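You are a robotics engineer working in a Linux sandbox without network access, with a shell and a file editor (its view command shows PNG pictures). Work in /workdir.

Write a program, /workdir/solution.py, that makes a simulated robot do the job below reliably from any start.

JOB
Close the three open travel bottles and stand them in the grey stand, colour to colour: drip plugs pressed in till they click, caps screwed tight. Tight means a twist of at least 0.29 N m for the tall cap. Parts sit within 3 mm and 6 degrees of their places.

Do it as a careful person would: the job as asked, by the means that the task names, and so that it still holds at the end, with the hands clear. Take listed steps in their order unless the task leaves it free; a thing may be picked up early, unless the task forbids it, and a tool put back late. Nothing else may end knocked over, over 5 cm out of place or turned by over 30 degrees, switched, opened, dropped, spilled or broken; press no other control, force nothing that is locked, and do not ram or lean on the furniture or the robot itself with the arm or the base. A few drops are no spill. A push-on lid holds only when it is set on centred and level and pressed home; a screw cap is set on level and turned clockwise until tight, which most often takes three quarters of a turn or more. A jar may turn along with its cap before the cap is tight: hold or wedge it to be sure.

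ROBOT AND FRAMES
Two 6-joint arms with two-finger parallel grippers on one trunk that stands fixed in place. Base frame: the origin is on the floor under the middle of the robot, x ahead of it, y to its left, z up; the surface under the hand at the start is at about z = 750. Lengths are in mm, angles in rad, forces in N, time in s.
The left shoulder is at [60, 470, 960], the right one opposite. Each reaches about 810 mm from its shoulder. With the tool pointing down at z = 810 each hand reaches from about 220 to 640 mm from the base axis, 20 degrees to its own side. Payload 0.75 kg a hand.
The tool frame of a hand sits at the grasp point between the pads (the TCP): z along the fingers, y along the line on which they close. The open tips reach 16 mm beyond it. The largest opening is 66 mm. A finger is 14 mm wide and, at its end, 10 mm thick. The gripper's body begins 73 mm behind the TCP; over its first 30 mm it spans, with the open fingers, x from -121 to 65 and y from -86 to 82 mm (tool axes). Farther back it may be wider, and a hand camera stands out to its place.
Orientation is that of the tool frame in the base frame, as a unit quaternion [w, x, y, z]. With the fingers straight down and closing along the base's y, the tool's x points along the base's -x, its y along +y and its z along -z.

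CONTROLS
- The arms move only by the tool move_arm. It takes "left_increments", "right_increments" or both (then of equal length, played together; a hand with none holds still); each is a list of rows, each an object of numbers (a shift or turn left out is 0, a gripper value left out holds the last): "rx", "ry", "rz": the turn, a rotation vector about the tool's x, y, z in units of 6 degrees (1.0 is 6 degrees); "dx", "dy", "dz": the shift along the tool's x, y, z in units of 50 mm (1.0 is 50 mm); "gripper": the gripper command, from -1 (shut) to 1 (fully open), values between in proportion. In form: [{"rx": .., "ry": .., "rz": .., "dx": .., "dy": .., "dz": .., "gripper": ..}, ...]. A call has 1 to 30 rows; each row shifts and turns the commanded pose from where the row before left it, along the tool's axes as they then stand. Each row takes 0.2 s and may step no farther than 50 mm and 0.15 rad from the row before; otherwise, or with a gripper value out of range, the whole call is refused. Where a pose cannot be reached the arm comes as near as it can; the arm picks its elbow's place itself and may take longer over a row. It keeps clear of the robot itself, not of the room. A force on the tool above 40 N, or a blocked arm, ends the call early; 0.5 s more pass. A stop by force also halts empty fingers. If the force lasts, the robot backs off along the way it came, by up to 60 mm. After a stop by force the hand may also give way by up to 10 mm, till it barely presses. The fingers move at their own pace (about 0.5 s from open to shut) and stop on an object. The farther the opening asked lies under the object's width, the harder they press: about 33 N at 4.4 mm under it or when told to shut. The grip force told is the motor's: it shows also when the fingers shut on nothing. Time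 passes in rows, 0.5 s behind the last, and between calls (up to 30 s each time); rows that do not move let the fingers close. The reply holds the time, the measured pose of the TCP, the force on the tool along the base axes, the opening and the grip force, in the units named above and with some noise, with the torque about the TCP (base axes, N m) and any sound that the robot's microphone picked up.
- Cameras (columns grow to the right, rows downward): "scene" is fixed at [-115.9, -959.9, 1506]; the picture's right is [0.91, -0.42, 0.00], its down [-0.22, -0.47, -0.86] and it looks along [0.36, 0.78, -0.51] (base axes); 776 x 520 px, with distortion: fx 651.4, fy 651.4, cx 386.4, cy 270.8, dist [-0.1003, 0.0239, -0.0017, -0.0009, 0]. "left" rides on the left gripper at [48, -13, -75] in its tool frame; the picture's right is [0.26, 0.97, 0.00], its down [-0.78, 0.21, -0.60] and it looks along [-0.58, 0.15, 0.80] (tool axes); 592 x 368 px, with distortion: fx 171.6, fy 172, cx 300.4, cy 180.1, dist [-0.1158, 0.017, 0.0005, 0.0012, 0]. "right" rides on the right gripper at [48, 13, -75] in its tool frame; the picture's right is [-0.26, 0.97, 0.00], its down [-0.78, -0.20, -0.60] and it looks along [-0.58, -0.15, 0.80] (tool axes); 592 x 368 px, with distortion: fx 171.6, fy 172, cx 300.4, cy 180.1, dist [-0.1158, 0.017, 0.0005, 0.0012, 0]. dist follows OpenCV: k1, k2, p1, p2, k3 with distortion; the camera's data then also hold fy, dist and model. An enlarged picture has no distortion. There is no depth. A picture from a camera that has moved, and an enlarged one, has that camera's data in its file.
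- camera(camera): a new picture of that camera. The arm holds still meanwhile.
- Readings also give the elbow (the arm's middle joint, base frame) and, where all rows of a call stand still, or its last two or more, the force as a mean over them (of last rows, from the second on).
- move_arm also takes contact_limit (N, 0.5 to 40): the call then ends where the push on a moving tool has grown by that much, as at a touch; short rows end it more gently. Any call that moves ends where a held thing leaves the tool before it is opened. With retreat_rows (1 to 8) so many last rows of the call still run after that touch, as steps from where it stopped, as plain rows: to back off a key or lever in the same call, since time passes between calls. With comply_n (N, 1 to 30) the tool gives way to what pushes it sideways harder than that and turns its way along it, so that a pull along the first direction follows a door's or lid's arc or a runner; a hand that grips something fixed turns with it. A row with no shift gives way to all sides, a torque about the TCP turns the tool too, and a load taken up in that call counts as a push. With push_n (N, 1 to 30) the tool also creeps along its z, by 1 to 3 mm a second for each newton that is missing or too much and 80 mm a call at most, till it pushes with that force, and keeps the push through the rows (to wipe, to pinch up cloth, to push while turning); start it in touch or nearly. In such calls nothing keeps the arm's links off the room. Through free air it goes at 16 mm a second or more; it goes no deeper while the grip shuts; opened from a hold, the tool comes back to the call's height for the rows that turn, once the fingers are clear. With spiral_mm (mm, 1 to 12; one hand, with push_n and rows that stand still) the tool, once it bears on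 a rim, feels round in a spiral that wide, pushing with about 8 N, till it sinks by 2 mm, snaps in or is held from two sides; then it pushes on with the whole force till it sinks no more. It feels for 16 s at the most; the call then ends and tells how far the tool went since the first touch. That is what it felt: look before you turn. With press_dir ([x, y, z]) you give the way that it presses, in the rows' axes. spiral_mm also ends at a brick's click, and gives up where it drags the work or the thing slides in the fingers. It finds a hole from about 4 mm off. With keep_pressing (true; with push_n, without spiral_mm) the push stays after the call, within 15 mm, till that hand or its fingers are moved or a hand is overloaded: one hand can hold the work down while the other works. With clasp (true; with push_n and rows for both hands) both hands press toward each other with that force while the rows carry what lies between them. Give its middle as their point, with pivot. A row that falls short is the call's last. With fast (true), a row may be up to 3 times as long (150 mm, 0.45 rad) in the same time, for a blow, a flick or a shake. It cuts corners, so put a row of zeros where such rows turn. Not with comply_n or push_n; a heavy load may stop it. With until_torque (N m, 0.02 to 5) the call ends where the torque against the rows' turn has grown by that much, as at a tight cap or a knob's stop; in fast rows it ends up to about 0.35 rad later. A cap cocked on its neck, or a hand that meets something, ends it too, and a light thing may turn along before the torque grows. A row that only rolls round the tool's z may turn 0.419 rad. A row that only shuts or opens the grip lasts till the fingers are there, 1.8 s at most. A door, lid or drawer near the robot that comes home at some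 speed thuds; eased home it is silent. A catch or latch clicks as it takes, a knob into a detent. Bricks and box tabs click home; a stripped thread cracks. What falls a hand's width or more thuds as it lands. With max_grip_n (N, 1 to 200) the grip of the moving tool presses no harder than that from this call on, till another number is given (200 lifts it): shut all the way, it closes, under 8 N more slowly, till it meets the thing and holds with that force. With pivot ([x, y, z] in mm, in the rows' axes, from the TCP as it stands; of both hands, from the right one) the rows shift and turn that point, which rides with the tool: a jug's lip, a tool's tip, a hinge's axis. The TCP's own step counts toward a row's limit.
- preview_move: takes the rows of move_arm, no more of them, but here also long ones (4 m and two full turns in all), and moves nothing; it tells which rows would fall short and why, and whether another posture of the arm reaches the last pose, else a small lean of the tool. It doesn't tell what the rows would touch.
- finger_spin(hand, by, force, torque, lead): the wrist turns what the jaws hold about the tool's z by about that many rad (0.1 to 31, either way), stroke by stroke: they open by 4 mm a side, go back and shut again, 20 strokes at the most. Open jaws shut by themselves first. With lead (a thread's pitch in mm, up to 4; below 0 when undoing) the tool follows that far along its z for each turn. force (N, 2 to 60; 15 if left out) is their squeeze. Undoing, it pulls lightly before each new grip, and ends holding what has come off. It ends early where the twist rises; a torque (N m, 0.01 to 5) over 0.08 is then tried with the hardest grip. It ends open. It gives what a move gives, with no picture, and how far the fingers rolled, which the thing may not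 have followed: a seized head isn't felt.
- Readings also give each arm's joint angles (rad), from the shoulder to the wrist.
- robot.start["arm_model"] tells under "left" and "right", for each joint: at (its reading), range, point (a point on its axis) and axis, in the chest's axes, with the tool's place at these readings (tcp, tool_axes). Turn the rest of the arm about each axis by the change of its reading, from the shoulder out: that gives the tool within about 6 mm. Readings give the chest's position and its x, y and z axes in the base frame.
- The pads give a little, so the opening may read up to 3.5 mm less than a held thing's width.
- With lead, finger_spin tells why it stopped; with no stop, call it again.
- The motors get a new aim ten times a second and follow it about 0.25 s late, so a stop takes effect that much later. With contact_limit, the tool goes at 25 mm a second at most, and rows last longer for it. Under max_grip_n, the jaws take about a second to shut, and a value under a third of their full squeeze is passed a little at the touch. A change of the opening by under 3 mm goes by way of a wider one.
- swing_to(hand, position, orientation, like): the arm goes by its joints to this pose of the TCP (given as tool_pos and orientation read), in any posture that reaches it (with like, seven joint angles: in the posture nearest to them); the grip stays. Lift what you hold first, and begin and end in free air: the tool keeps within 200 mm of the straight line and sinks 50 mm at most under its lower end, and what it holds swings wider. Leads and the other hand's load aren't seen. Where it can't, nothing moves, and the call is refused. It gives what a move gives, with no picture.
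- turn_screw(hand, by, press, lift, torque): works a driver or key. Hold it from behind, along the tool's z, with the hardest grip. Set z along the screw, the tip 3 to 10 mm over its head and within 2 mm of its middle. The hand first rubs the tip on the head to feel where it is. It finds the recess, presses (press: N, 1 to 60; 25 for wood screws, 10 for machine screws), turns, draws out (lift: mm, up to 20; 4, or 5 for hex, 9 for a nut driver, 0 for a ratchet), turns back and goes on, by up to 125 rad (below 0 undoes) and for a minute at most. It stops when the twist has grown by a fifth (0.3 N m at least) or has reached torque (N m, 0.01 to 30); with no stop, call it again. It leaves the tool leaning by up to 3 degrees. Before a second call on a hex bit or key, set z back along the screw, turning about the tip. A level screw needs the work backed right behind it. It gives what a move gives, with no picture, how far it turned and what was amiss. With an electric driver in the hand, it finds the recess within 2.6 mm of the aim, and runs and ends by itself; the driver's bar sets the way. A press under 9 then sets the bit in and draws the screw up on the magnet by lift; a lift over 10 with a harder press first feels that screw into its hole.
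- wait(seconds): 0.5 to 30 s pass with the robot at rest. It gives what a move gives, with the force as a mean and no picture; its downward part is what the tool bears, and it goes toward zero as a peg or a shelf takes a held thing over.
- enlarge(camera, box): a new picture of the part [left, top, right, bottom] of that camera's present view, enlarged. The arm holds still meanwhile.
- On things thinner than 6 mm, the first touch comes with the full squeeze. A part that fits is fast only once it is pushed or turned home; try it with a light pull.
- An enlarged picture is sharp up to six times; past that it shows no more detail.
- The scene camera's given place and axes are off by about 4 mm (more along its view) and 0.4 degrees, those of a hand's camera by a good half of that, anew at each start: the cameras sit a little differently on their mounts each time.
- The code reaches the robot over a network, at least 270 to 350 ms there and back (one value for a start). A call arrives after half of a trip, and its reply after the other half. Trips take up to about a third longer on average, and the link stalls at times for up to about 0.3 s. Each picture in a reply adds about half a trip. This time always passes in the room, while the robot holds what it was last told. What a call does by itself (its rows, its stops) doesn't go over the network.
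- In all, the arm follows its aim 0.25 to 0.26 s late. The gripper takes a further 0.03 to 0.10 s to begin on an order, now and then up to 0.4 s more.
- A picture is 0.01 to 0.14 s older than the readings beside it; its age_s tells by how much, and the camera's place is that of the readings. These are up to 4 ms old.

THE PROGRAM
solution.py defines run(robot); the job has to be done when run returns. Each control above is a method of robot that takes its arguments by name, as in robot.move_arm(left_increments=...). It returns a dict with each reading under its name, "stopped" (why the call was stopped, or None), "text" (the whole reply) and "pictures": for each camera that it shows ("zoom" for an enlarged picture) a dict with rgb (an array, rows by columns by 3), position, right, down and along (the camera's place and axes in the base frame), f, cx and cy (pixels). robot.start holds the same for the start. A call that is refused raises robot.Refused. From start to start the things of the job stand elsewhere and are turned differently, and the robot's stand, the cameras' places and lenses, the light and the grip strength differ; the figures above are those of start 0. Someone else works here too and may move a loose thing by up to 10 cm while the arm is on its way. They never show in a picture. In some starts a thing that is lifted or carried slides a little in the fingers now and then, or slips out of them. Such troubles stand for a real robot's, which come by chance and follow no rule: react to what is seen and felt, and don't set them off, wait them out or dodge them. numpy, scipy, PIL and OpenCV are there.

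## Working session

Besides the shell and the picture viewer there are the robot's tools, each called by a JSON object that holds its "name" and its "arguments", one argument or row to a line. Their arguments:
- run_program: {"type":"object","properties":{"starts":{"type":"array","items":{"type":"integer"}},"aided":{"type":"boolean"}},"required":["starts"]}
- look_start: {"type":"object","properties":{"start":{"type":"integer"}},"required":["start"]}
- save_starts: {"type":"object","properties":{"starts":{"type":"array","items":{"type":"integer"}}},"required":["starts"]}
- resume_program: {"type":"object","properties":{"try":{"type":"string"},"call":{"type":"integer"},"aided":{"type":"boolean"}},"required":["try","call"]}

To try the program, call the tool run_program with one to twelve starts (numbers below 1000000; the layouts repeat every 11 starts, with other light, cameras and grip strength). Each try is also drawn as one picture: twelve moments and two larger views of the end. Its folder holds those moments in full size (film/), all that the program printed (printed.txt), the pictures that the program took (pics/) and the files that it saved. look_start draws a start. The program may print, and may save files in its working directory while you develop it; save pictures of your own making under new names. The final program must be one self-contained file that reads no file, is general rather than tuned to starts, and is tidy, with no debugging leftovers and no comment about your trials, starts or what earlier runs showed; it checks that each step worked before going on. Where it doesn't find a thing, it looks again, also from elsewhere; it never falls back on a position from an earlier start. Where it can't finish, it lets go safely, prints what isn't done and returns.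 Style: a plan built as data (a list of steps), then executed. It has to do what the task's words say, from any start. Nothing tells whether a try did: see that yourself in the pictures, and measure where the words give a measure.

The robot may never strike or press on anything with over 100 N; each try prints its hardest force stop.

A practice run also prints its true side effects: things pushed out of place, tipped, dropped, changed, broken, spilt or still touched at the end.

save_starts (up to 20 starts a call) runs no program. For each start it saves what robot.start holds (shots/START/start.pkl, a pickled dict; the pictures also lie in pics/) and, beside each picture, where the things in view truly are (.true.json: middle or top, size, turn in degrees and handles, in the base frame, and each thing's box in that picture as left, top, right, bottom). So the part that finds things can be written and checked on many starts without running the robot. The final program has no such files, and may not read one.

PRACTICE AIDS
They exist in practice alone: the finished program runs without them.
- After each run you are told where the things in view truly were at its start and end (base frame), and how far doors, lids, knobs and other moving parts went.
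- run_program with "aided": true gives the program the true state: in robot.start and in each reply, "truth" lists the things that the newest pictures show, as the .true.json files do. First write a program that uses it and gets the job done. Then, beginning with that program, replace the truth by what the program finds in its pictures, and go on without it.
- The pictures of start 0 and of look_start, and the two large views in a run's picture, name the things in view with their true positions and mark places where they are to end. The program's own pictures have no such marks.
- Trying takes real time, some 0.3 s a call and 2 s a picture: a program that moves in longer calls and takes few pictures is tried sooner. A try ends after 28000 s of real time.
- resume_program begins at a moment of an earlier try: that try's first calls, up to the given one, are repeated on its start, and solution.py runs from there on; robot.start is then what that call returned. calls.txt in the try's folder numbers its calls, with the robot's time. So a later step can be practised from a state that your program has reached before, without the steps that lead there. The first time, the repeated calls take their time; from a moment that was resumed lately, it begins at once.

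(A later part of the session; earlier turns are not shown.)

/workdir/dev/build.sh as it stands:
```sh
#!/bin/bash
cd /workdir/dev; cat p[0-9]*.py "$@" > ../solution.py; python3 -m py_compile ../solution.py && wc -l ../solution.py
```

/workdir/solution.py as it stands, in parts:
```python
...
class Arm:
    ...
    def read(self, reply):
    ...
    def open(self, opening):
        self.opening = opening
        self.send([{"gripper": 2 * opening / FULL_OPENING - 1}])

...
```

{"name": "run_program", "arguments": {
  "starts": [240,241,242,243,244,245,246,247,248,249,250,251]
}}

```text
start 240: the program ran to its end; ended at 1321 s after 795 calls; force stops 0; side effects: none; picture: runs/037_start240/film.png
truly, at the start (base frame, mm): blue-banded bottle middle [577.0, 123.0, 796.0], turned -132.0 degrees; pink-banded bottle middle [362.0, 310.0, 796.0], turned -84.0 degrees; green-banded bottle middle [544.0, 270.0, 796.0], turned 147.0 degrees; drip plug middle [518.0, 66.0, 767.0], turned -14.0 degrees; tall cap middle [468.0, 82.0, 772.0], turned 12.0 degrees; drip plug middle [344.0, -207.0, 759.0], turned 9.0 degrees; tall cap middle [618.0, -183.0, 766.0], turned 50.0 degrees; drip plug middle [604.0, -2.0, 761.0], turned -81.0 degrees; tall cap middle [479.0, -269.0, 766.0], turned 164.0 degrees; bottle stand middle [398.0, 39.0, 769.0], turned -90.0 degrees; bottle board middle [433.0, 29.0, 758.0], turned -90.0 degrees; washed cap middle [361.0, -435.0, 767.0], turned -90.0 degrees; bottle brush middle [428.0, -495.0, 812.0], turned -90.0 degrees; lens box middle [358.0, 535.0, 759.0], turned -86.0 degrees; long peg middle [543.0, -435.0, 795.0], turned -90.0 degrees; wipes box middle [463.0, 530.0, 758.0], turned -95.0 degrees
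truly, at the end (base frame, mm): blue-banded bottle middle [402.0, 102.0, 808.0], turned -164.0 degrees; pink-banded bottle middle [402.0, 42.0, 808.0], turned -136.0 degrees; green-banded bottle middle [401.0, -18.0, 808.0], turned 96.0 degrees; tall cap middle [402.0, 102.0, 856.0], turned -140.0 degrees; tall cap middle [402.0, 42.0, 856.0], turned -17.0 degrees; tall cap middle [401.0, -18.0, 856.0], turned 97.0 degrees; bottle brush middle [428.0, -495.0, 812.0], turned -90.0 degrees; washed cap middle [361.0, -495.0, 767.0], turned -90.0 degrees; washed cap middle [361.0, -435.0, 767.0], turned -90.0 degrees; washed cap middle [361.0, -555.0, 767.0], turned -90.0 degrees; lens box middle [358.0, 535.0, 759.0], turned -86.0 degrees; short peg middle [468.0, -450.0, 780.0], turned -90.0 degrees; short peg middle [468.0, -540.0, 780.0], turned -90.0 degrees; peg board middle [453.0, -495.0, 764.0], turned -90.0 degrees; wipes box middle [463.0, 530.0, 758.0], turned -95.0 degrees; long peg middle [543.0, -495.0, 795.0], turned -90.0 degrees
All three bottles are closed and stand in their holes.

start 241: the program ran to its end; ended at 1352 s after 811 calls; force stops 0; side effects: none; picture: runs/037_start241/film.png
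truly, at the start (base frame, mm): blue-banded bottle middle [593.0, -108.0, 796.0], turned -132.0 degrees; pink-banded bottle middle [535.0, 229.0, 802.0], turned 144.0 degrees; green-banded bottle middle [540.0, 77.0, 802.0], turned 129.0 degrees; drip plug middle [414.0, -110.0, 759.0], turned -34.0 degrees; tall cap middle [463.0, 21.0, 772.0], turned 98.0 degrees; drip plug middle [518.0, 175.0, 767.0], turned 97.0 degrees; tall cap middle [465.0, 94.0, 772.0], turned 67.0 degrees; drip plug middle [498.0, -103.0, 759.0], turned -17.0 degrees; tall cap middle [316.0, 29.0, 772.0], turned -57.0 degrees; washed cap middle [361.0, -335.0, 767.0], turned -90.0 degrees; bottle stand middle [398.0, 139.0, 769.0], turned -90.0 degrees; bottle board middle [433.0, 129.0, 758.0], turned -90.0 degrees; bottle brush middle [428.0, -395.0, 812.0], turned -90.0 degrees; short peg middle [468.0, -350.0, 780.0], turned -90.0 degrees; washed cap middle [361.0, -395.0, 767.0], turned -90.0 degrees; long peg middle [543.0, -335.0, 795.0], turned -90.0 degrees
truly, at the end (base frame, mm): blue-banded bottle middle [401.0, 200.0, 808.0], turned -120.0 degrees; pink-banded bottle middle [401.0, 141.0, 808.0], turned 90.0 degrees; green-banded bottle middle [401.0, 82.0, 808.0], turned -140.0 degrees; tall cap middle [401.0, 200.0, 856.0], turned 6.0 degrees; tall cap middle [401.0, 141.0, 856.0], turned -61.0 degrees; tall cap middle [401.0, 82.0, 856.0], turned -169.0 degrees; bottle brush middle [428.0, -395.0, 812.0], turned -90.0 degrees; washed cap middle [361.0, -455.0, 767.0], turned -90.0 degrees; washed cap middle [361.0, -395.0, 767.0], turned -90.0 degrees; short peg middle [468.0, -440.0, 780.0], turned -90.0 degrees; washed cap middle [361.0, -335.0, 767.0], turned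 -90.0 degrees; short peg middle [468.0, -350.0, 780.0], turned -90.0 degrees; peg board middle [453.0, -395.0, 764.0], turned -90.0 degrees; long peg middle [543.0, -455.0, 795.0], turned -90.0 degrees; long peg middle [543.0, -395.0, 795.0], turned -90.0 degrees; lens box middle [358.0, 635.0, 759.0], turned -86.0 degrees
All three bottles are closed and stand in their holes.

start 242: the program ran to its end; ended at 1298 s after 837 calls; force stops 0; side effects: none; picture: runs/037_start242/film.png
truly, at the start (base frame, mm): blue-banded bottle middle [559.0, -31.0, 796.0], turned 63.0 degrees; pink-banded bottle middle [459.0, 182.0, 802.0], turned 126.0 degrees; green-banded bottle middle [384.0, 176.0, 802.0], turned 137.0 degrees; drip plug middle [404.0, -187.0, 768.0], turned 160.0 degrees; tall cap middle [284.0, 272.0, 766.0], turned -178.0 degrees; drip plug middle [480.0, -15.0, 767.0], turned 162.0 degrees; tall cap middle [434.0, -137.0, 772.0], turned 139.0 degrees; drip plug middle [449.0, 99.0, 767.0], turned -168.0 degrees; tall cap middle [318.0, -265.0, 764.0], turned -2.0 degrees; bottle stand middle [348.0, -11.0, 769.0], turned -90.0 degrees; bottle board middle [383.0, -21.0, 758.0], turned -90.0 degrees; lens box middle [308.0, 485.0, 759.0], turned -86.0 degrees; bottle leaflet middle [712.0, -42.0, 883.0], turned -90.0 degrees; wipes box middle [413.0, 480.0, 758.0], turned -95.0 degrees
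truly, at the end (base frame, mm): blue-banded bottle middle [349.0, 46.0, 808.0], turned -47.0 degrees; pink-banded bottle middle [349.0, -14.0, 808.0], turned 98.0 degrees; green-banded bottle middle [348.0, -74.0, 808.0], turned 123.0 degrees; tall cap middle [349.0, 46.0, 856.0], turned 71.0 degrees; tall cap middle [349.0, -14.0, 856.0], turned 66.0 degrees; tall cap middle [348.0, -74.0, 856.0], turned -50.0 degrees; bottle brush middle [378.0, -545.0, 812.0], turned -90.0 degrees; washed cap middle [311.0, -485.0, 767.0], turned -90.0 degrees; short peg middle [418.0, -500.0, 780.0], turned -90.0 degrees; lens box middle [308.0, 485.0, 759.0], turned -86.0 degrees; washed cap middle [311.0, -545.0, 767.0], turned -90.0 degrees; wipes box middle [413.0, 480.0, 758.0], turned -95.0 degrees; long peg middle [493.0, -485.0, 795.0], turned -90.0 degrees; long peg middle [493.0, -545.0, 795.0], turned -90.0 degrees; short peg middle [418.0, -590.0, 780.0], turned -90.0 degrees; peg board middle [403.0, -545.0, 764.0], turned -90.0 degrees
All three bottles are closed and stand in their holes.

start 243: the program ran to its end; ended at 1431 s after 919 calls; force stops 0; side effects: none; picture: runs/037_start243/film.png
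truly, at the start (base frame, mm): blue-banded bottle middle [399.0, 142.0, 796.0], turned 174.0 degrees; pink-banded bottle middle [437.0, -260.0, 802.0], turned -65.0 degrees; green-banded bottle middle [546.0, -169.0, 802.0], turned -29.0 degrees; drip plug middle [447.0, -360.0, 759.0], turned -141.0 degrees; tall cap middle [589.0, -53.0, 766.0], turned -98.0 degrees; drip plug middle [458.0, -42.0, 767.0], turned 66.0 degrees; tall cap middle [313.0, -300.0, 772.0], turned 130.0 degrees; drip plug middle [330.0, -152.0, 767.0], turned -41.0 degrees; tall cap middle [455.0, 64.0, 772.0], turned -22.0 degrees; bottle stand middle [398.0, -111.0, 769.0], turned -90.0 degrees; bottle board middle [433.0, -121.0, 758.0], turned -90.0 degrees; lens box middle [358.0, 385.0, 759.0], turned -86.0 degrees; wipes box middle [463.0, 380.0, 758.0], turned -95.0 degrees
truly, at the end (base frame, mm): blue-banded bottle middle [401.0, -52.0, 808.0], turned 151.0 degrees; pink-banded bottle middle [401.0, -112.0, 808.0], turned 17.0 degrees; green-banded bottle middle [400.0, -173.0, 808.0], turned -14.0 degrees; tall cap middle [401.0, -52.0, 856.0], turned -166.0 degrees; tall cap middle [401.0, -112.0, 856.0], turned 45.0 degrees; tall cap middle [400.0, -173.0, 856.0], turned -133.0 degrees; bottle brush middle [428.0, -645.0, 812.0], turned -90.0 degrees; lens box middle [358.0, 385.0, 759.0], turned -86.0 degrees; washed cap middle [361.0, -585.0, 767.0], turned -90.0 degrees; wipes box middle [463.0, 380.0, 758.0], turned -95.0 degrees; short peg middle [468.0, -600.0, 780.0], turned -90.0 degrees; washed cap middle [361.0, -645.0, 767.0], turned -90.0 degrees; long peg middle [543.0, -585.0, 795.0], turned -90.0 degrees; peg board middle [453.0, -645.0, 764.0], turned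 -90.0 degrees; washed cap middle [361.0, -705.0, 767.0], turned -90.0 degrees; long peg middle [543.0, -645.0, 795.0], turned -90.0 degrees
All three bottles are closed and stand in their holes.

start 244: the program ran to its end; ended at 1204 s after 748 calls; force stops 0; side effects: none; picture: runs/037_start244/film.png
truly, at the start (base frame, mm): blue-banded bottle middle [423.0, 88.0, 802.0], turned 103.0 degrees; pink-banded bottle middle [513.0, 137.0, 802.0], turned -147.0 degrees; green-banded bottle middle [585.0, -68.0, 796.0], turned 155.0 degrees; drip plug middle [638.0, -265.0, 761.0], turned -88.0 degrees; tall cap middle [459.0, -116.0, 772.0], turned -99.0 degrees; drip plug middle [498.0, -182.0, 767.0], turned 104.0 degrees; tall cap middle [586.0, 31.0, 766.0], turned 61.0 degrees; drip plug middle [412.0, -359.0, 761.0], turned -115.0 degrees; tall cap middle [295.0, -86.0, 770.0], turned -10.0 degrees; bottle stand middle [398.0, -61.0, 769.0], turned -90.0 degrees; bottle board middle [433.0, -71.0, 758.0], turned -90.0 degrees; washed cap middle [361.0, -535.0, 767.0], turned -90.0 degrees; short peg middle [468.0, -550.0, 780.0], turned -90.0 degrees; bottle brush middle [428.0, -595.0, 812.0], turned -90.0 degrees; long peg middle [543.0, -535.0, 795.0], turned -90.0 degrees
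truly, at the end (base frame, mm): blue-banded bottle middle [400.0, -5.0, 808.0], turned 75.0 degrees; pink-banded bottle middle [401.0, -65.0, 808.0], turned -148.0 degrees; green-banded bottle middle [401.0, -125.0, 808.0], turned 136.0 degrees; tall cap middle [400.0, -5.0, 856.0], turned 53.0 degrees; tall cap middle [401.0, -65.0, 856.0], turned -30.0 degrees; tall cap middle [401.0, -125.0, 856.0], turned -36.0 degrees; bottle brush middle [428.0, -595.0, 812.0], turned -90.0 degrees; washed cap middle [361.0, -535.0, 767.0], turned -90.0 degrees; lens box middle [358.0, 435.0, 759.0], turned -86.0 degrees; washed cap middle [361.0, -595.0, 767.0], turned -90.0 degrees; short peg middle [468.0, -550.0, 780.0], turned -90.0 degrees; wipes box middle [463.0, 430.0, 758.0], turned -95.0 degrees; long peg middle [543.0, -535.0, 795.0], turned -90.0 degrees; washed cap middle [361.0, -655.0, 767.0], turned -90.0 degrees; peg board middle [453.0, -595.0, 764.0], turned -90.0 degrees; short peg middle [468.0, -640.0, 780.0], turned -90.0 degrees
All three bottles are closed and stand in their holes.

start 245: the program ran to its end; ended at 1300 s after 800 calls; force stops 0; side effects: none; picture: runs/037_start245/film.png
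truly, at the start (base frame, mm): blue-banded bottle middle [598.0, 108.0, 796.0], turned 38.0 degrees; pink-banded bottle middle [451.0, 97.0, 802.0], turned -117.0 degrees; green-banded bottle middle [520.0, 33.0, 802.0], turned 36.0 degrees; drip plug middle [467.0, -188.0, 767.0], turned -25.0 degrees; tall cap middle [297.0, -17.0, 770.0], turned -76.0 degrees; drip plug middle [278.0, -130.0, 759.0], turned -119.0 degrees; tall cap middle [583.0, -206.0, 766.0], turned 97.0 degrees; drip plug middle [332.0, -307.0, 759.0], turned -172.0 degrees; tall cap middle [513.0, -30.0, 772.0], turned -148.0 degrees; bottle stand middle [398.0, -61.0, 769.0], turned -90.0 degrees; bottle board middle [433.0, -71.0, 758.0], turned -90.0 degrees; washed cap middle [361.0, -535.0, 767.0], turned -90.0 degrees; short peg middle [468.0, -550.0, 780.0], turned -90.0 degrees; long peg middle [543.0, -535.0, 795.0], turned -90.0 degrees; bottle brush middle [428.0, -595.0, 812.0], turned -90.0 degrees
truly, at the end (base frame, mm): blue-banded bottle middle [400.0, -5.0, 808.0], turned 11.0 degrees; pink-banded bottle middle [400.0, -65.0, 808.0], turned -164.0 degrees; green-banded bottle middle [400.0, -125.0, 808.0], turned -12.0 degrees; tall cap middle [400.0, -5.0, 856.0], turned 153.0 degrees; tall cap middle [400.0, -65.0, 856.0], turned 36.0 degrees; tall cap middle [400.0, -125.0, 856.0], turned 130.0 degrees; bottle brush middle [428.0, -595.0, 812.0], turned -90.0 degrees; washed cap middle [361.0, -535.0, 767.0], turned -90.0 degrees; lens box middle [358.0, 435.0, 759.0], turned -86.0 degrees; washed cap middle [361.0, -595.0, 767.0], turned -90.0 degrees; short peg middle [468.0, -550.0, 780.0], turned -90.0 degrees; wipes box middle [463.0, 430.0, 758.0], turned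 -95.0 degrees; long peg middle [543.0, -535.0, 795.0], turned -90.0 degrees; washed cap middle [361.0, -655.0, 767.0], turned -90.0 degrees; peg board middle [453.0, -595.0, 764.0], turned -90.0 degrees; short peg middle [468.0, -640.0, 780.0], turned -90.0 degrees
All three bottles are closed and stand in their holes.

start 246: the program ran to its end; ended at 1341 s after 834 calls; force stops 0; side effects: none; picture: runs/037_start246/film.png
truly, at the start (base frame, mm): blue-banded bottle middle [439.0, 164.0, 796.0], turned -116.0 degrees; pink-banded bottle middle [644.0, -90.0, 796.0], turned 123.0 degrees; green-banded bottle middle [596.0, 128.0, 796.0], turned -35.0 degrees; drip plug middle [526.0, -396.0, 761.0], turned -110.0 degrees; tall cap middle [362.0, 115.0, 766.0], turned -76.0 degrees; drip plug middle [625.0, 9.0, 761.0], turned 39.0 degrees; tall cap middle [325.0, -109.0, 764.0], turned -80.0 degrees; drip plug middle [559.0, -194.0, 767.0], turned 75.0 degrees; tall cap middle [326.0, 14.0, 764.0], turned 82.0 degrees; bottle stand middle [448.0, -111.0, 769.0], turned -90.0 degrees; lens box middle [408.0, 385.0, 759.0], turned -86.0 degrees; bottle board middle [483.0, -121.0, 758.0], turned -90.0 degrees; wipes box middle [513.0, 380.0, 758.0], turned -95.0 degrees
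truly, at the end (base frame, mm): blue-banded bottle middle [450.0, -53.0, 808.0], turned -104.0 degrees; pink-banded bottle middle [449.0, -112.0, 808.0], turned 32.0 degrees; green-banded bottle middle [450.0, -172.0, 808.0], turned -92.0 degrees; tall cap middle [450.0, -53.0, 856.0], turned -168.0 degrees; tall cap middle [449.0, -112.0, 856.0], turned -49.0 degrees; tall cap middle [450.0, -172.0, 856.0], turned 63.0 degrees; lens box middle [408.0, 385.0, 759.0], turned -86.0 degrees; washed cap middle [411.0, -585.0, 767.0], turned -90.0 degrees; washed cap middle [411.0, -645.0, 767.0], turned -90.0 degrees; wipes box middle [513.0, 380.0, 758.0], turned -95.0 degrees; short peg middle [518.0, -600.0, 780.0], turned -90.0 degrees; washed cap middle [411.0, -705.0, 767.0], turned -90.0 degrees; long peg middle [593.0, -585.0, 795.0], turned -90.0 degrees; peg board middle [503.0, -645.0, 764.0], turned -90.0 degrees; long peg middle [593.0, -645.0, 795.0], turned -90.0 degrees
Setback while trying to set the green cap on its bottle: the right arm has no clear way
All three bottles are closed and stand in their holes.

start 247: the program ran to its end; ended at 1160 s after 736 calls; force stops 0; side effects: none; picture: runs/037_start247/film.png
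truly, at the start (base frame, mm): blue-banded bottle middle [327.0, 251.0, 802.0], turned -156.0 degrees; pink-banded bottle middle [615.0, 145.0, 796.0], turned 13.0 degrees; green-banded bottle middle [339.0, 349.0, 796.0], turned -149.0 degrees; drip plug middle [330.0, 129.0, 767.0], turned -94.0 degrees; tall cap middle [594.0, 40.0, 764.0], turned 88.0 degrees; drip plug middle [328.0, -25.0, 767.0], turned 60.0 degrees; tall cap middle [501.0, 97.0, 772.0], turned 65.0 degrees; drip plug middle [458.0, 4.0, 767.0], turned -23.0 degrees; tall cap middle [495.0, -72.0, 772.0], turned 55.0 degrees; bottle stand middle [398.0, 89.0, 769.0], turned -90.0 degrees; bottle board middle [433.0, 79.0, 758.0], turned -90.0 degrees; washed cap middle [361.0, -385.0, 767.0], turned -90.0 degrees; short peg middle [468.0, -400.0, 780.0], turned -90.0 degrees; bottle brush middle [428.0, -445.0, 812.0], turned -90.0 degrees; long peg middle [543.0, -385.0, 795.0], turned -90.0 degrees; washed cap middle [361.0, -445.0, 767.0], turned -90.0 degrees
truly, at the end (base frame, mm): blue-banded bottle middle [401.0, 153.0, 808.0], turned -154.0 degrees; pink-banded bottle middle [401.0, 93.0, 808.0], turned 74.0 degrees; green-banded bottle middle [401.0, 33.0, 808.0], turned 166.0 degrees; tall cap middle [401.0, 153.0, 856.0], turned -87.0 degrees; tall cap middle [401.0, 93.0, 856.0], turned -39.0 degrees; tall cap middle [401.0, 33.0, 856.0], turned -14.0 degrees; bottle brush middle [428.0, -445.0, 812.0], turned -90.0 degrees; washed cap middle [361.0, -445.0, 767.0], turned -90.0 degrees; washed cap middle [361.0, -505.0, 767.0], turned -90.0 degrees; washed cap middle [361.0, -385.0, 767.0], turned -90.0 degrees; short peg middle [468.0, -490.0, 780.0], turned -90.0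 degrees; short peg middle [468.0, -400.0, 780.0], turned -90.0 degrees; lens box middle [358.0, 585.0, 759.0], turned -86.0 degrees; peg board middle [453.0, -445.0, 764.0], turned -90.0 degrees; long peg middle [543.0, -445.0, 795.0], turned -90.0 degrees; long peg middle [543.0, -505.0, 795.0], turned -90.0 degrees
All three bottles are closed and stand in their holes.

start 248: the program ran to its end; ended at 1359 s after 808 calls; force stops 0; side effects: none; picture: runs/037_start248/film.png
truly, at the start (base frame, mm): blue-banded bottle middle [626.0, 81.0, 796.0], turned 8.0 degrees; pink-banded bottle middle [524.0, 276.0, 802.0], turned -111.0 degrees; green-banded bottle middle [460.0, 298.0, 802.0], turned 115.0 degrees; drip plug middle [284.0, 259.0, 761.0], turned 180.0 degrees; tall cap middle [486.0, -132.0, 766.0], turned 108.0 degrees; drip plug middle [568.0, -9.0, 764.0], turned -61.0 degrees; tall cap middle [290.0, 81.0, 766.0], turned -6.0 degrees; drip plug middle [550.0, 123.0, 767.0], turned 137.0 degrees; tall cap middle [539.0, -149.0, 766.0], turned -18.0 degrees; lens box middle [358.0, 635.0, 759.0], turned -86.0 degrees; bottle stand middle [398.0, 139.0, 769.0], turned -90.0 degrees; wipes box middle [463.0, 630.0, 758.0], turned -95.0 degrees; bottle board middle [433.0, 129.0, 758.0], turned -90.0 degrees; washed cap middle [361.0, -335.0, 767.0], turned -90.0 degrees; washed cap middle [361.0, -395.0, 767.0], turned -90.0 degrees
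truly, at the end (base frame, mm): blue-banded bottle middle [402.0, 202.0, 808.0], turned 76.0 degrees; pink-banded bottle middle [401.0, 143.0, 808.0], turned -169.0 degrees; green-banded bottle middle [402.0, 83.0, 808.0], turned 64.0 degrees; tall cap middle [402.0, 202.0, 856.0], turned 117.0 degrees; tall cap middle [401.0, 143.0, 856.0], turned -80.0 degrees; tall cap middle [402.0, 83.0, 856.0], turned -61.0 degrees; bottle brush middle [428.0, -395.0, 812.0], turned -90.0 degrees; washed cap middle [361.0, -455.0, 767.0], turned -90.0 degrees; washed cap middle [361.0, -395.0, 767.0], turned -90.0 degrees; short peg middle [468.0, -440.0, 780.0], turned -90.0 degrees; washed cap middle [361.0, -335.0, 767.0], turned -90.0 degrees; short peg middle [468.0, -350.0, 780.0], turned -90.0 degrees; peg board middle [453.0, -395.0, 764.0], turned -90.0 degrees; long peg middle [543.0, -455.0, 795.0], turned -90.0 degrees; long peg middle [543.0, -395.0, 795.0], turned -90.0 degrees; lens box middle [358.0, 635.0, 759.0], turned -86.0 degrees
All three bottles are closed and stand in their holes.

start 249: the program ran to its end; ended at 1413 s after 818 calls; force stops 0; side effects: none; picture: runs/037_start249/film.png
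truly, at the start (base frame, mm): blue-banded bottle middle [463.0, -363.0, 796.0], turned 142.0 degrees; pink-banded bottle middle [646.0, 8.0, 796.0], turned -3.0 degrees; green-banded bottle middle [365.0, 83.0, 802.0], turned 87.0 degrees; drip plug middle [332.0, 14.0, 759.0], turned -156.0 degrees; tall cap middle [589.0, -220.0, 772.0], turned 177.0 degrees; drip plug middle [619.0, 93.0, 764.0], turned 50.0 degrees; tall cap middle [425.0, -302.0, 766.0], turned 98.0 degrees; drip plug middle [507.0, -18.0, 767.0], turned -176.0 degrees; tall cap middle [633.0, -85.0, 766.0], turned 8.0 degrees; bottle stand middle [448.0, -61.0, 769.0], turned -90.0 degrees; bottle board middle [483.0, -71.0, 758.0], turned -90.0 degrees; washed cap middle [411.0, -535.0, 767.0], turned -90.0 degrees; bottle brush middle [478.0, -595.0, 812.0], turned -90.0 degrees; short peg middle [518.0, -550.0, 780.0], turned -90.0 degrees; long peg middle [593.0, -535.0, 795.0], turned -90.0 degrees; washed cap middle [411.0, -595.0, 767.0], turned -90.0 degrees
truly, at the end (base frame, mm): blue-banded bottle middle [450.0, -4.0, 808.0], turned -14.0 degrees; pink-banded bottle middle [450.0, -65.0, 808.0], turned -77.0 degrees; green-banded bottle middle [451.0, -124.0, 808.0], turned 42.0 degrees; tall cap middle [450.0, -4.0, 856.0], turned 93.0 degrees; tall cap middle [450.0, -65.0, 856.0], turned 54.0 degrees; tall cap middle [451.0, -124.0, 856.0], turned -42.0 degrees; bottle brush middle [478.0, -595.0, 812.0], turned -90.0 degrees; lens box middle [408.0, 435.0, 759.0], turned -86.0 degrees; washed cap middle [411.0, -535.0, 767.0], turned -90.0 degrees; washed cap middle [411.0, -595.0, 767.0], turned -90.0 degrees; short peg middle [518.0, -550.0, 780.0], turned -90.0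 degrees; wipes box middle [513.0, 430.0, 758.0], turned -95.0 degrees; washed cap middle [411.0, -655.0, 767.0], turned -90.0 degrees; peg board middle [503.0, -595.0, 764.0], turned -90.0 degrees; long peg middle [593.0, -535.0, 795.0], turned -90.0 degrees; short peg middle [518.0, -640.0, 780.0], turned -90.0 degrees
All three bottles are closed and stand in their holes.

start 250: the program ran to its end; ended at 1176 s after 720 calls; force stops 0; side effects: none; picture: runs/037_start250/film.png
truly, at the start (base frame, mm): blue-banded bottle middle [496.0, 173.0, 802.0], turned -158.0 degrees; pink-banded bottle middle [587.0, -118.0, 796.0], turned 1.0 degrees; green-banded bottle middle [331.0, 263.0, 796.0], turned 8.0 degrees; drip plug middle [312.0, -137.0, 767.0], turned 0.0 degrees; tall cap middle [324.0, -4.0, 772.0], turned -61.0 degrees; drip plug middle [517.0, -296.0, 761.0], turned 75.0 degrees; tall cap middle [536.0, 61.0, 772.0], turned 56.0 degrees; drip plug middle [519.0, -75.0, 767.0], turned 125.0 degrees; tall cap middle [314.0, -184.0, 772.0], turned -105.0 degrees; bottle stand middle [398.0, -11.0, 769.0], turned -90.0 degrees; bottle board middle [433.0, -21.0, 758.0], turned -90.0 degrees; washed cap middle [361.0, -485.0, 767.0], turned -90.0 degrees
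truly, at the end (base frame, mm): blue-banded bottle middle [400.0, 46.0, 808.0], turned 167.0 degrees; pink-banded bottle middle [399.0, -14.0, 808.0], turned -75.0 degrees; green-banded bottle middle [399.0, -72.0, 808.0], turned -103.0 degrees; tall cap middle [400.0, 46.0, 856.0], turned 174.0 degrees; tall cap middle [399.0, -14.0, 856.0], turned -64.0 degrees; tall cap middle [399.0, -72.0, 856.0], turned 135.0 degrees; bottle brush middle [428.0, -545.0, 812.0], turned -90.0 degrees; washed cap middle [361.0, -485.0, 767.0], turned -90.0 degrees; lens box middle [358.0, 485.0, 759.0], turned -86.0 degrees; washed cap middle [361.0, -545.0, 767.0], turned -90.0 degrees; short peg middle [468.0, -500.0, 780.0], turned -90.0 degrees; wipes box middle [463.0, 480.0, 758.0], turned -95.0 degrees; washed cap middle [361.0, -605.0, 767.0], turned -90.0 degrees; short peg middle [468.0, -590.0, 780.0], turned -90.0 degrees; peg board middle [453.0, -545.0, 764.0], turned -90.0 degrees; long peg middle [543.0, -485.0, 795.0], turned -90.0 degrees
All three bottles are closed and stand in their holes.

start 251: the program ran to its end; ended at 1301 s after 804 calls; force stops 0; side effects: none; picture: runs/037_start251/film.png
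truly, at the start (base frame, mm): blue-banded bottle middle [577.0, 123.0, 796.0], turned -132.0 degrees; pink-banded bottle middle [362.0, 310.0, 796.0], turned -84.0 degrees; green-banded bottle middle [544.0, 270.0, 796.0], turned 147.0 degrees; drip plug middle [518.0, 66.0, 767.0], turned -14.0 degrees; tall cap middle [468.0, 82.0, 772.0], turned 12.0 degrees; drip plug middle [344.0, -207.0, 759.0], turned 9.0 degrees; tall cap middle [618.0, -183.0, 766.0], turned 50.0 degrees; drip plug middle [604.0, -2.0, 761.0], turned -81.0 degrees; tall cap middle [479.0, -269.0, 766.0], turned 164.0 degrees; bottle stand middle [398.0, 39.0, 769.0], turned -90.0 degrees; bottle board middle [433.0, 29.0, 758.0], turned -90.0 degrees; washed cap middle [361.0, -435.0, 767.0], turned -90.0 degrees; bottle brush middle [428.0, -495.0, 812.0], turned -90.0 degrees; short peg middle [468.0, -450.0, 780.0], turned -90.0 degrees; long peg middle [543.0, -435.0, 795.0], turned -90.0 degrees; washed cap middle [361.0, -495.0, 767.0], turned -90.0 degrees
truly, at the end (base frame, mm): blue-banded bottle middle [402.0, 102.0, 808.0], turned -151.0 degrees; pink-banded bottle middle [402.0, 42.0, 808.0], turned -133.0 degrees; green-banded bottle middle [402.0, -17.0, 808.0], turned 104.0 degrees; tall cap middle [402.0, 102.0, 856.0], turned -128.0 degrees; tall cap middle [402.0, 42.0, 856.0], turned -14.0 degrees; tall cap middle [402.0, -17.0, 856.0], turned 113.0 degrees; bottle brush middle [428.0, -495.0, 812.0], turned -90.0 degrees; washed cap middle [361.0, -435.0, 767.0], turned -90.0 degrees; washed cap middle [361.0, -495.0, 767.0], turned -90.0 degrees; lens box middle [358.0, 535.0, 759.0], turned -86.0 degrees; washed cap middle [361.0, -555.0, 767.0], turned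 -90.0 degrees; short peg middle [468.0, -450.0, 780.0], turned -90.0 degrees; short peg middle [468.0, -540.0, 780.0], turned -90.0 degrees; peg board middle [453.0, -495.0, 764.0], turned -90.0 degrees; wipes box middle [463.0, 530.0, 758.0], turned -95.0 degrees; long peg middle [543.0, -435.0, 795.0], turned -90.0 degrees
All three bottles are closed and stand in their holes.
```

```bash
cd /workdir/dev && ./build.sh && wc -l ../solution.py && awk 'length>120' ../solution.py | head; python -c "import ast;ast.parse(open('/workdir/solution.py').read())"; mkdir -p old/v28 && cp p[0-9]*.py old/v28/ && cp ../solution.py old/v28/; ls /workdir/runs | tail -15; ls
```

```text
2681 ../solution.py
2681 ../solution.py
036_start220
036_start222
036_start224
037_start240
037_start241
037_start242
037_start243
037_start244
037_start245
037_start246
037_start247
037_start248
037_start249
037_start250
037_start251
a1.py
a10.py
a11.py
a12.py
a13.py
a14.py
a15.py
a16.py
a2.py
a3.py
a4.py
a5.py
a6.py
a7.py
a8.py
a9.py
b1.py
base0.py
build.sh
c1.py
c2.py
c3.py
cal0.pkl
cal_004_start1.pkl
cal_004_start16.pkl
cal_004_start2.pkl
cal_004_start9.pkl
cov.py
cov2.py
cov3.py
cov4.py
d1.py
e1.py
e2.py
e3.py
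e4.py
e5.py
e6.py
e7.py
e8.py
ed1.py
ed2.py
ed3.py
ed4.py
ed5.py
ed6.py
ed7.py
ed8.py
ends.pkl
f1.py
f2.py
f3.py
f4.py
f5.py
fits.pkl
g1.py
g2.py
g3.py
g4.py
h1.py
h2.py
h3.py
h4.py
i1.py
i2.py
i3.py
i4.py
i5.py
i6.py
j1.py
j2.py
j3.py
k1.py
k2.py
k3.py
k4.py
k5.py
k6.py
kin0.py
m1.py
m2.py
m3.py
m4.py
m5.py
m6.py
m7.py
m8.py
m9.py
o1.txt
o2.txt
o_0.txt
o_1.txt
o_10.txt
o_2.txt
o_3.txt
o_4.txt
o_5.txt
o_6.txt
o_7.txt
o_8.txt
o_9.txt
off.py
old
p1_geometry.py
p2a_vision.py
p2b_outline.py
p2c_shapes.py
p2d_parts.py
p3_arm.py
p4_paths.py
p5_eyes.py
p6_grips.py
p7_handling.py
p8_job.py
picmap.py
r9.py
recs.pkl
recs2.pkl
s5.py
s6.py
s7.py
sh.py
sh2.py
sh3.py
sub.py
t1.py
t2.py
t_flip.py
t_pose.py
t_tilt.py
vis0.py
x1.py
x2.py
x3.py
x4.py
x5.py
x_common.py
y_debug.py
z_cross.py
z_force.py
z_inch.py
z_moved.py
z_trouble.py
z_walk.py
```

```bash
cd /workdir/runs; for d in 037_*; do echo == $d; grep -c SETTLE $d/debug.txt; grep -c BIGINCH $d/debug.txt; tail -n 6 $d/printed.txt; done 2>&1 | head -150
```

```text
== 037_start240
17
0
All three bottles are closed and stand in their holes.
== 037_start241
18
0
All three bottles are closed and stand in their holes.
== 037_start242
15
0
All three bottles are closed and stand in their holes.
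== 037_start243
17
0
All three bottles are closed and stand in their holes.
== 037_start244
15
0
All three bottles are closed and stand in their holes.
== 037_start245
18
0
All three bottles are closed and stand in their holes.
== 037_start246
16
0
Setback while trying to set the green cap on its bottle: the right arm has no clear way
All three bottles are closed and stand in their holes.
== 037_start247
16
0
All three bottles are closed and stand in their holes.
== 037_start248
16
0
All three bottles are closed and stand in their holes.
== 037_start249
17
0
All three bottles are closed and stand in their holes.
== 037_start250
15
0
All three bottles are closed and stand in their holes.
== 037_start251
17
0
All three bottles are closed and stand in their holes.
```

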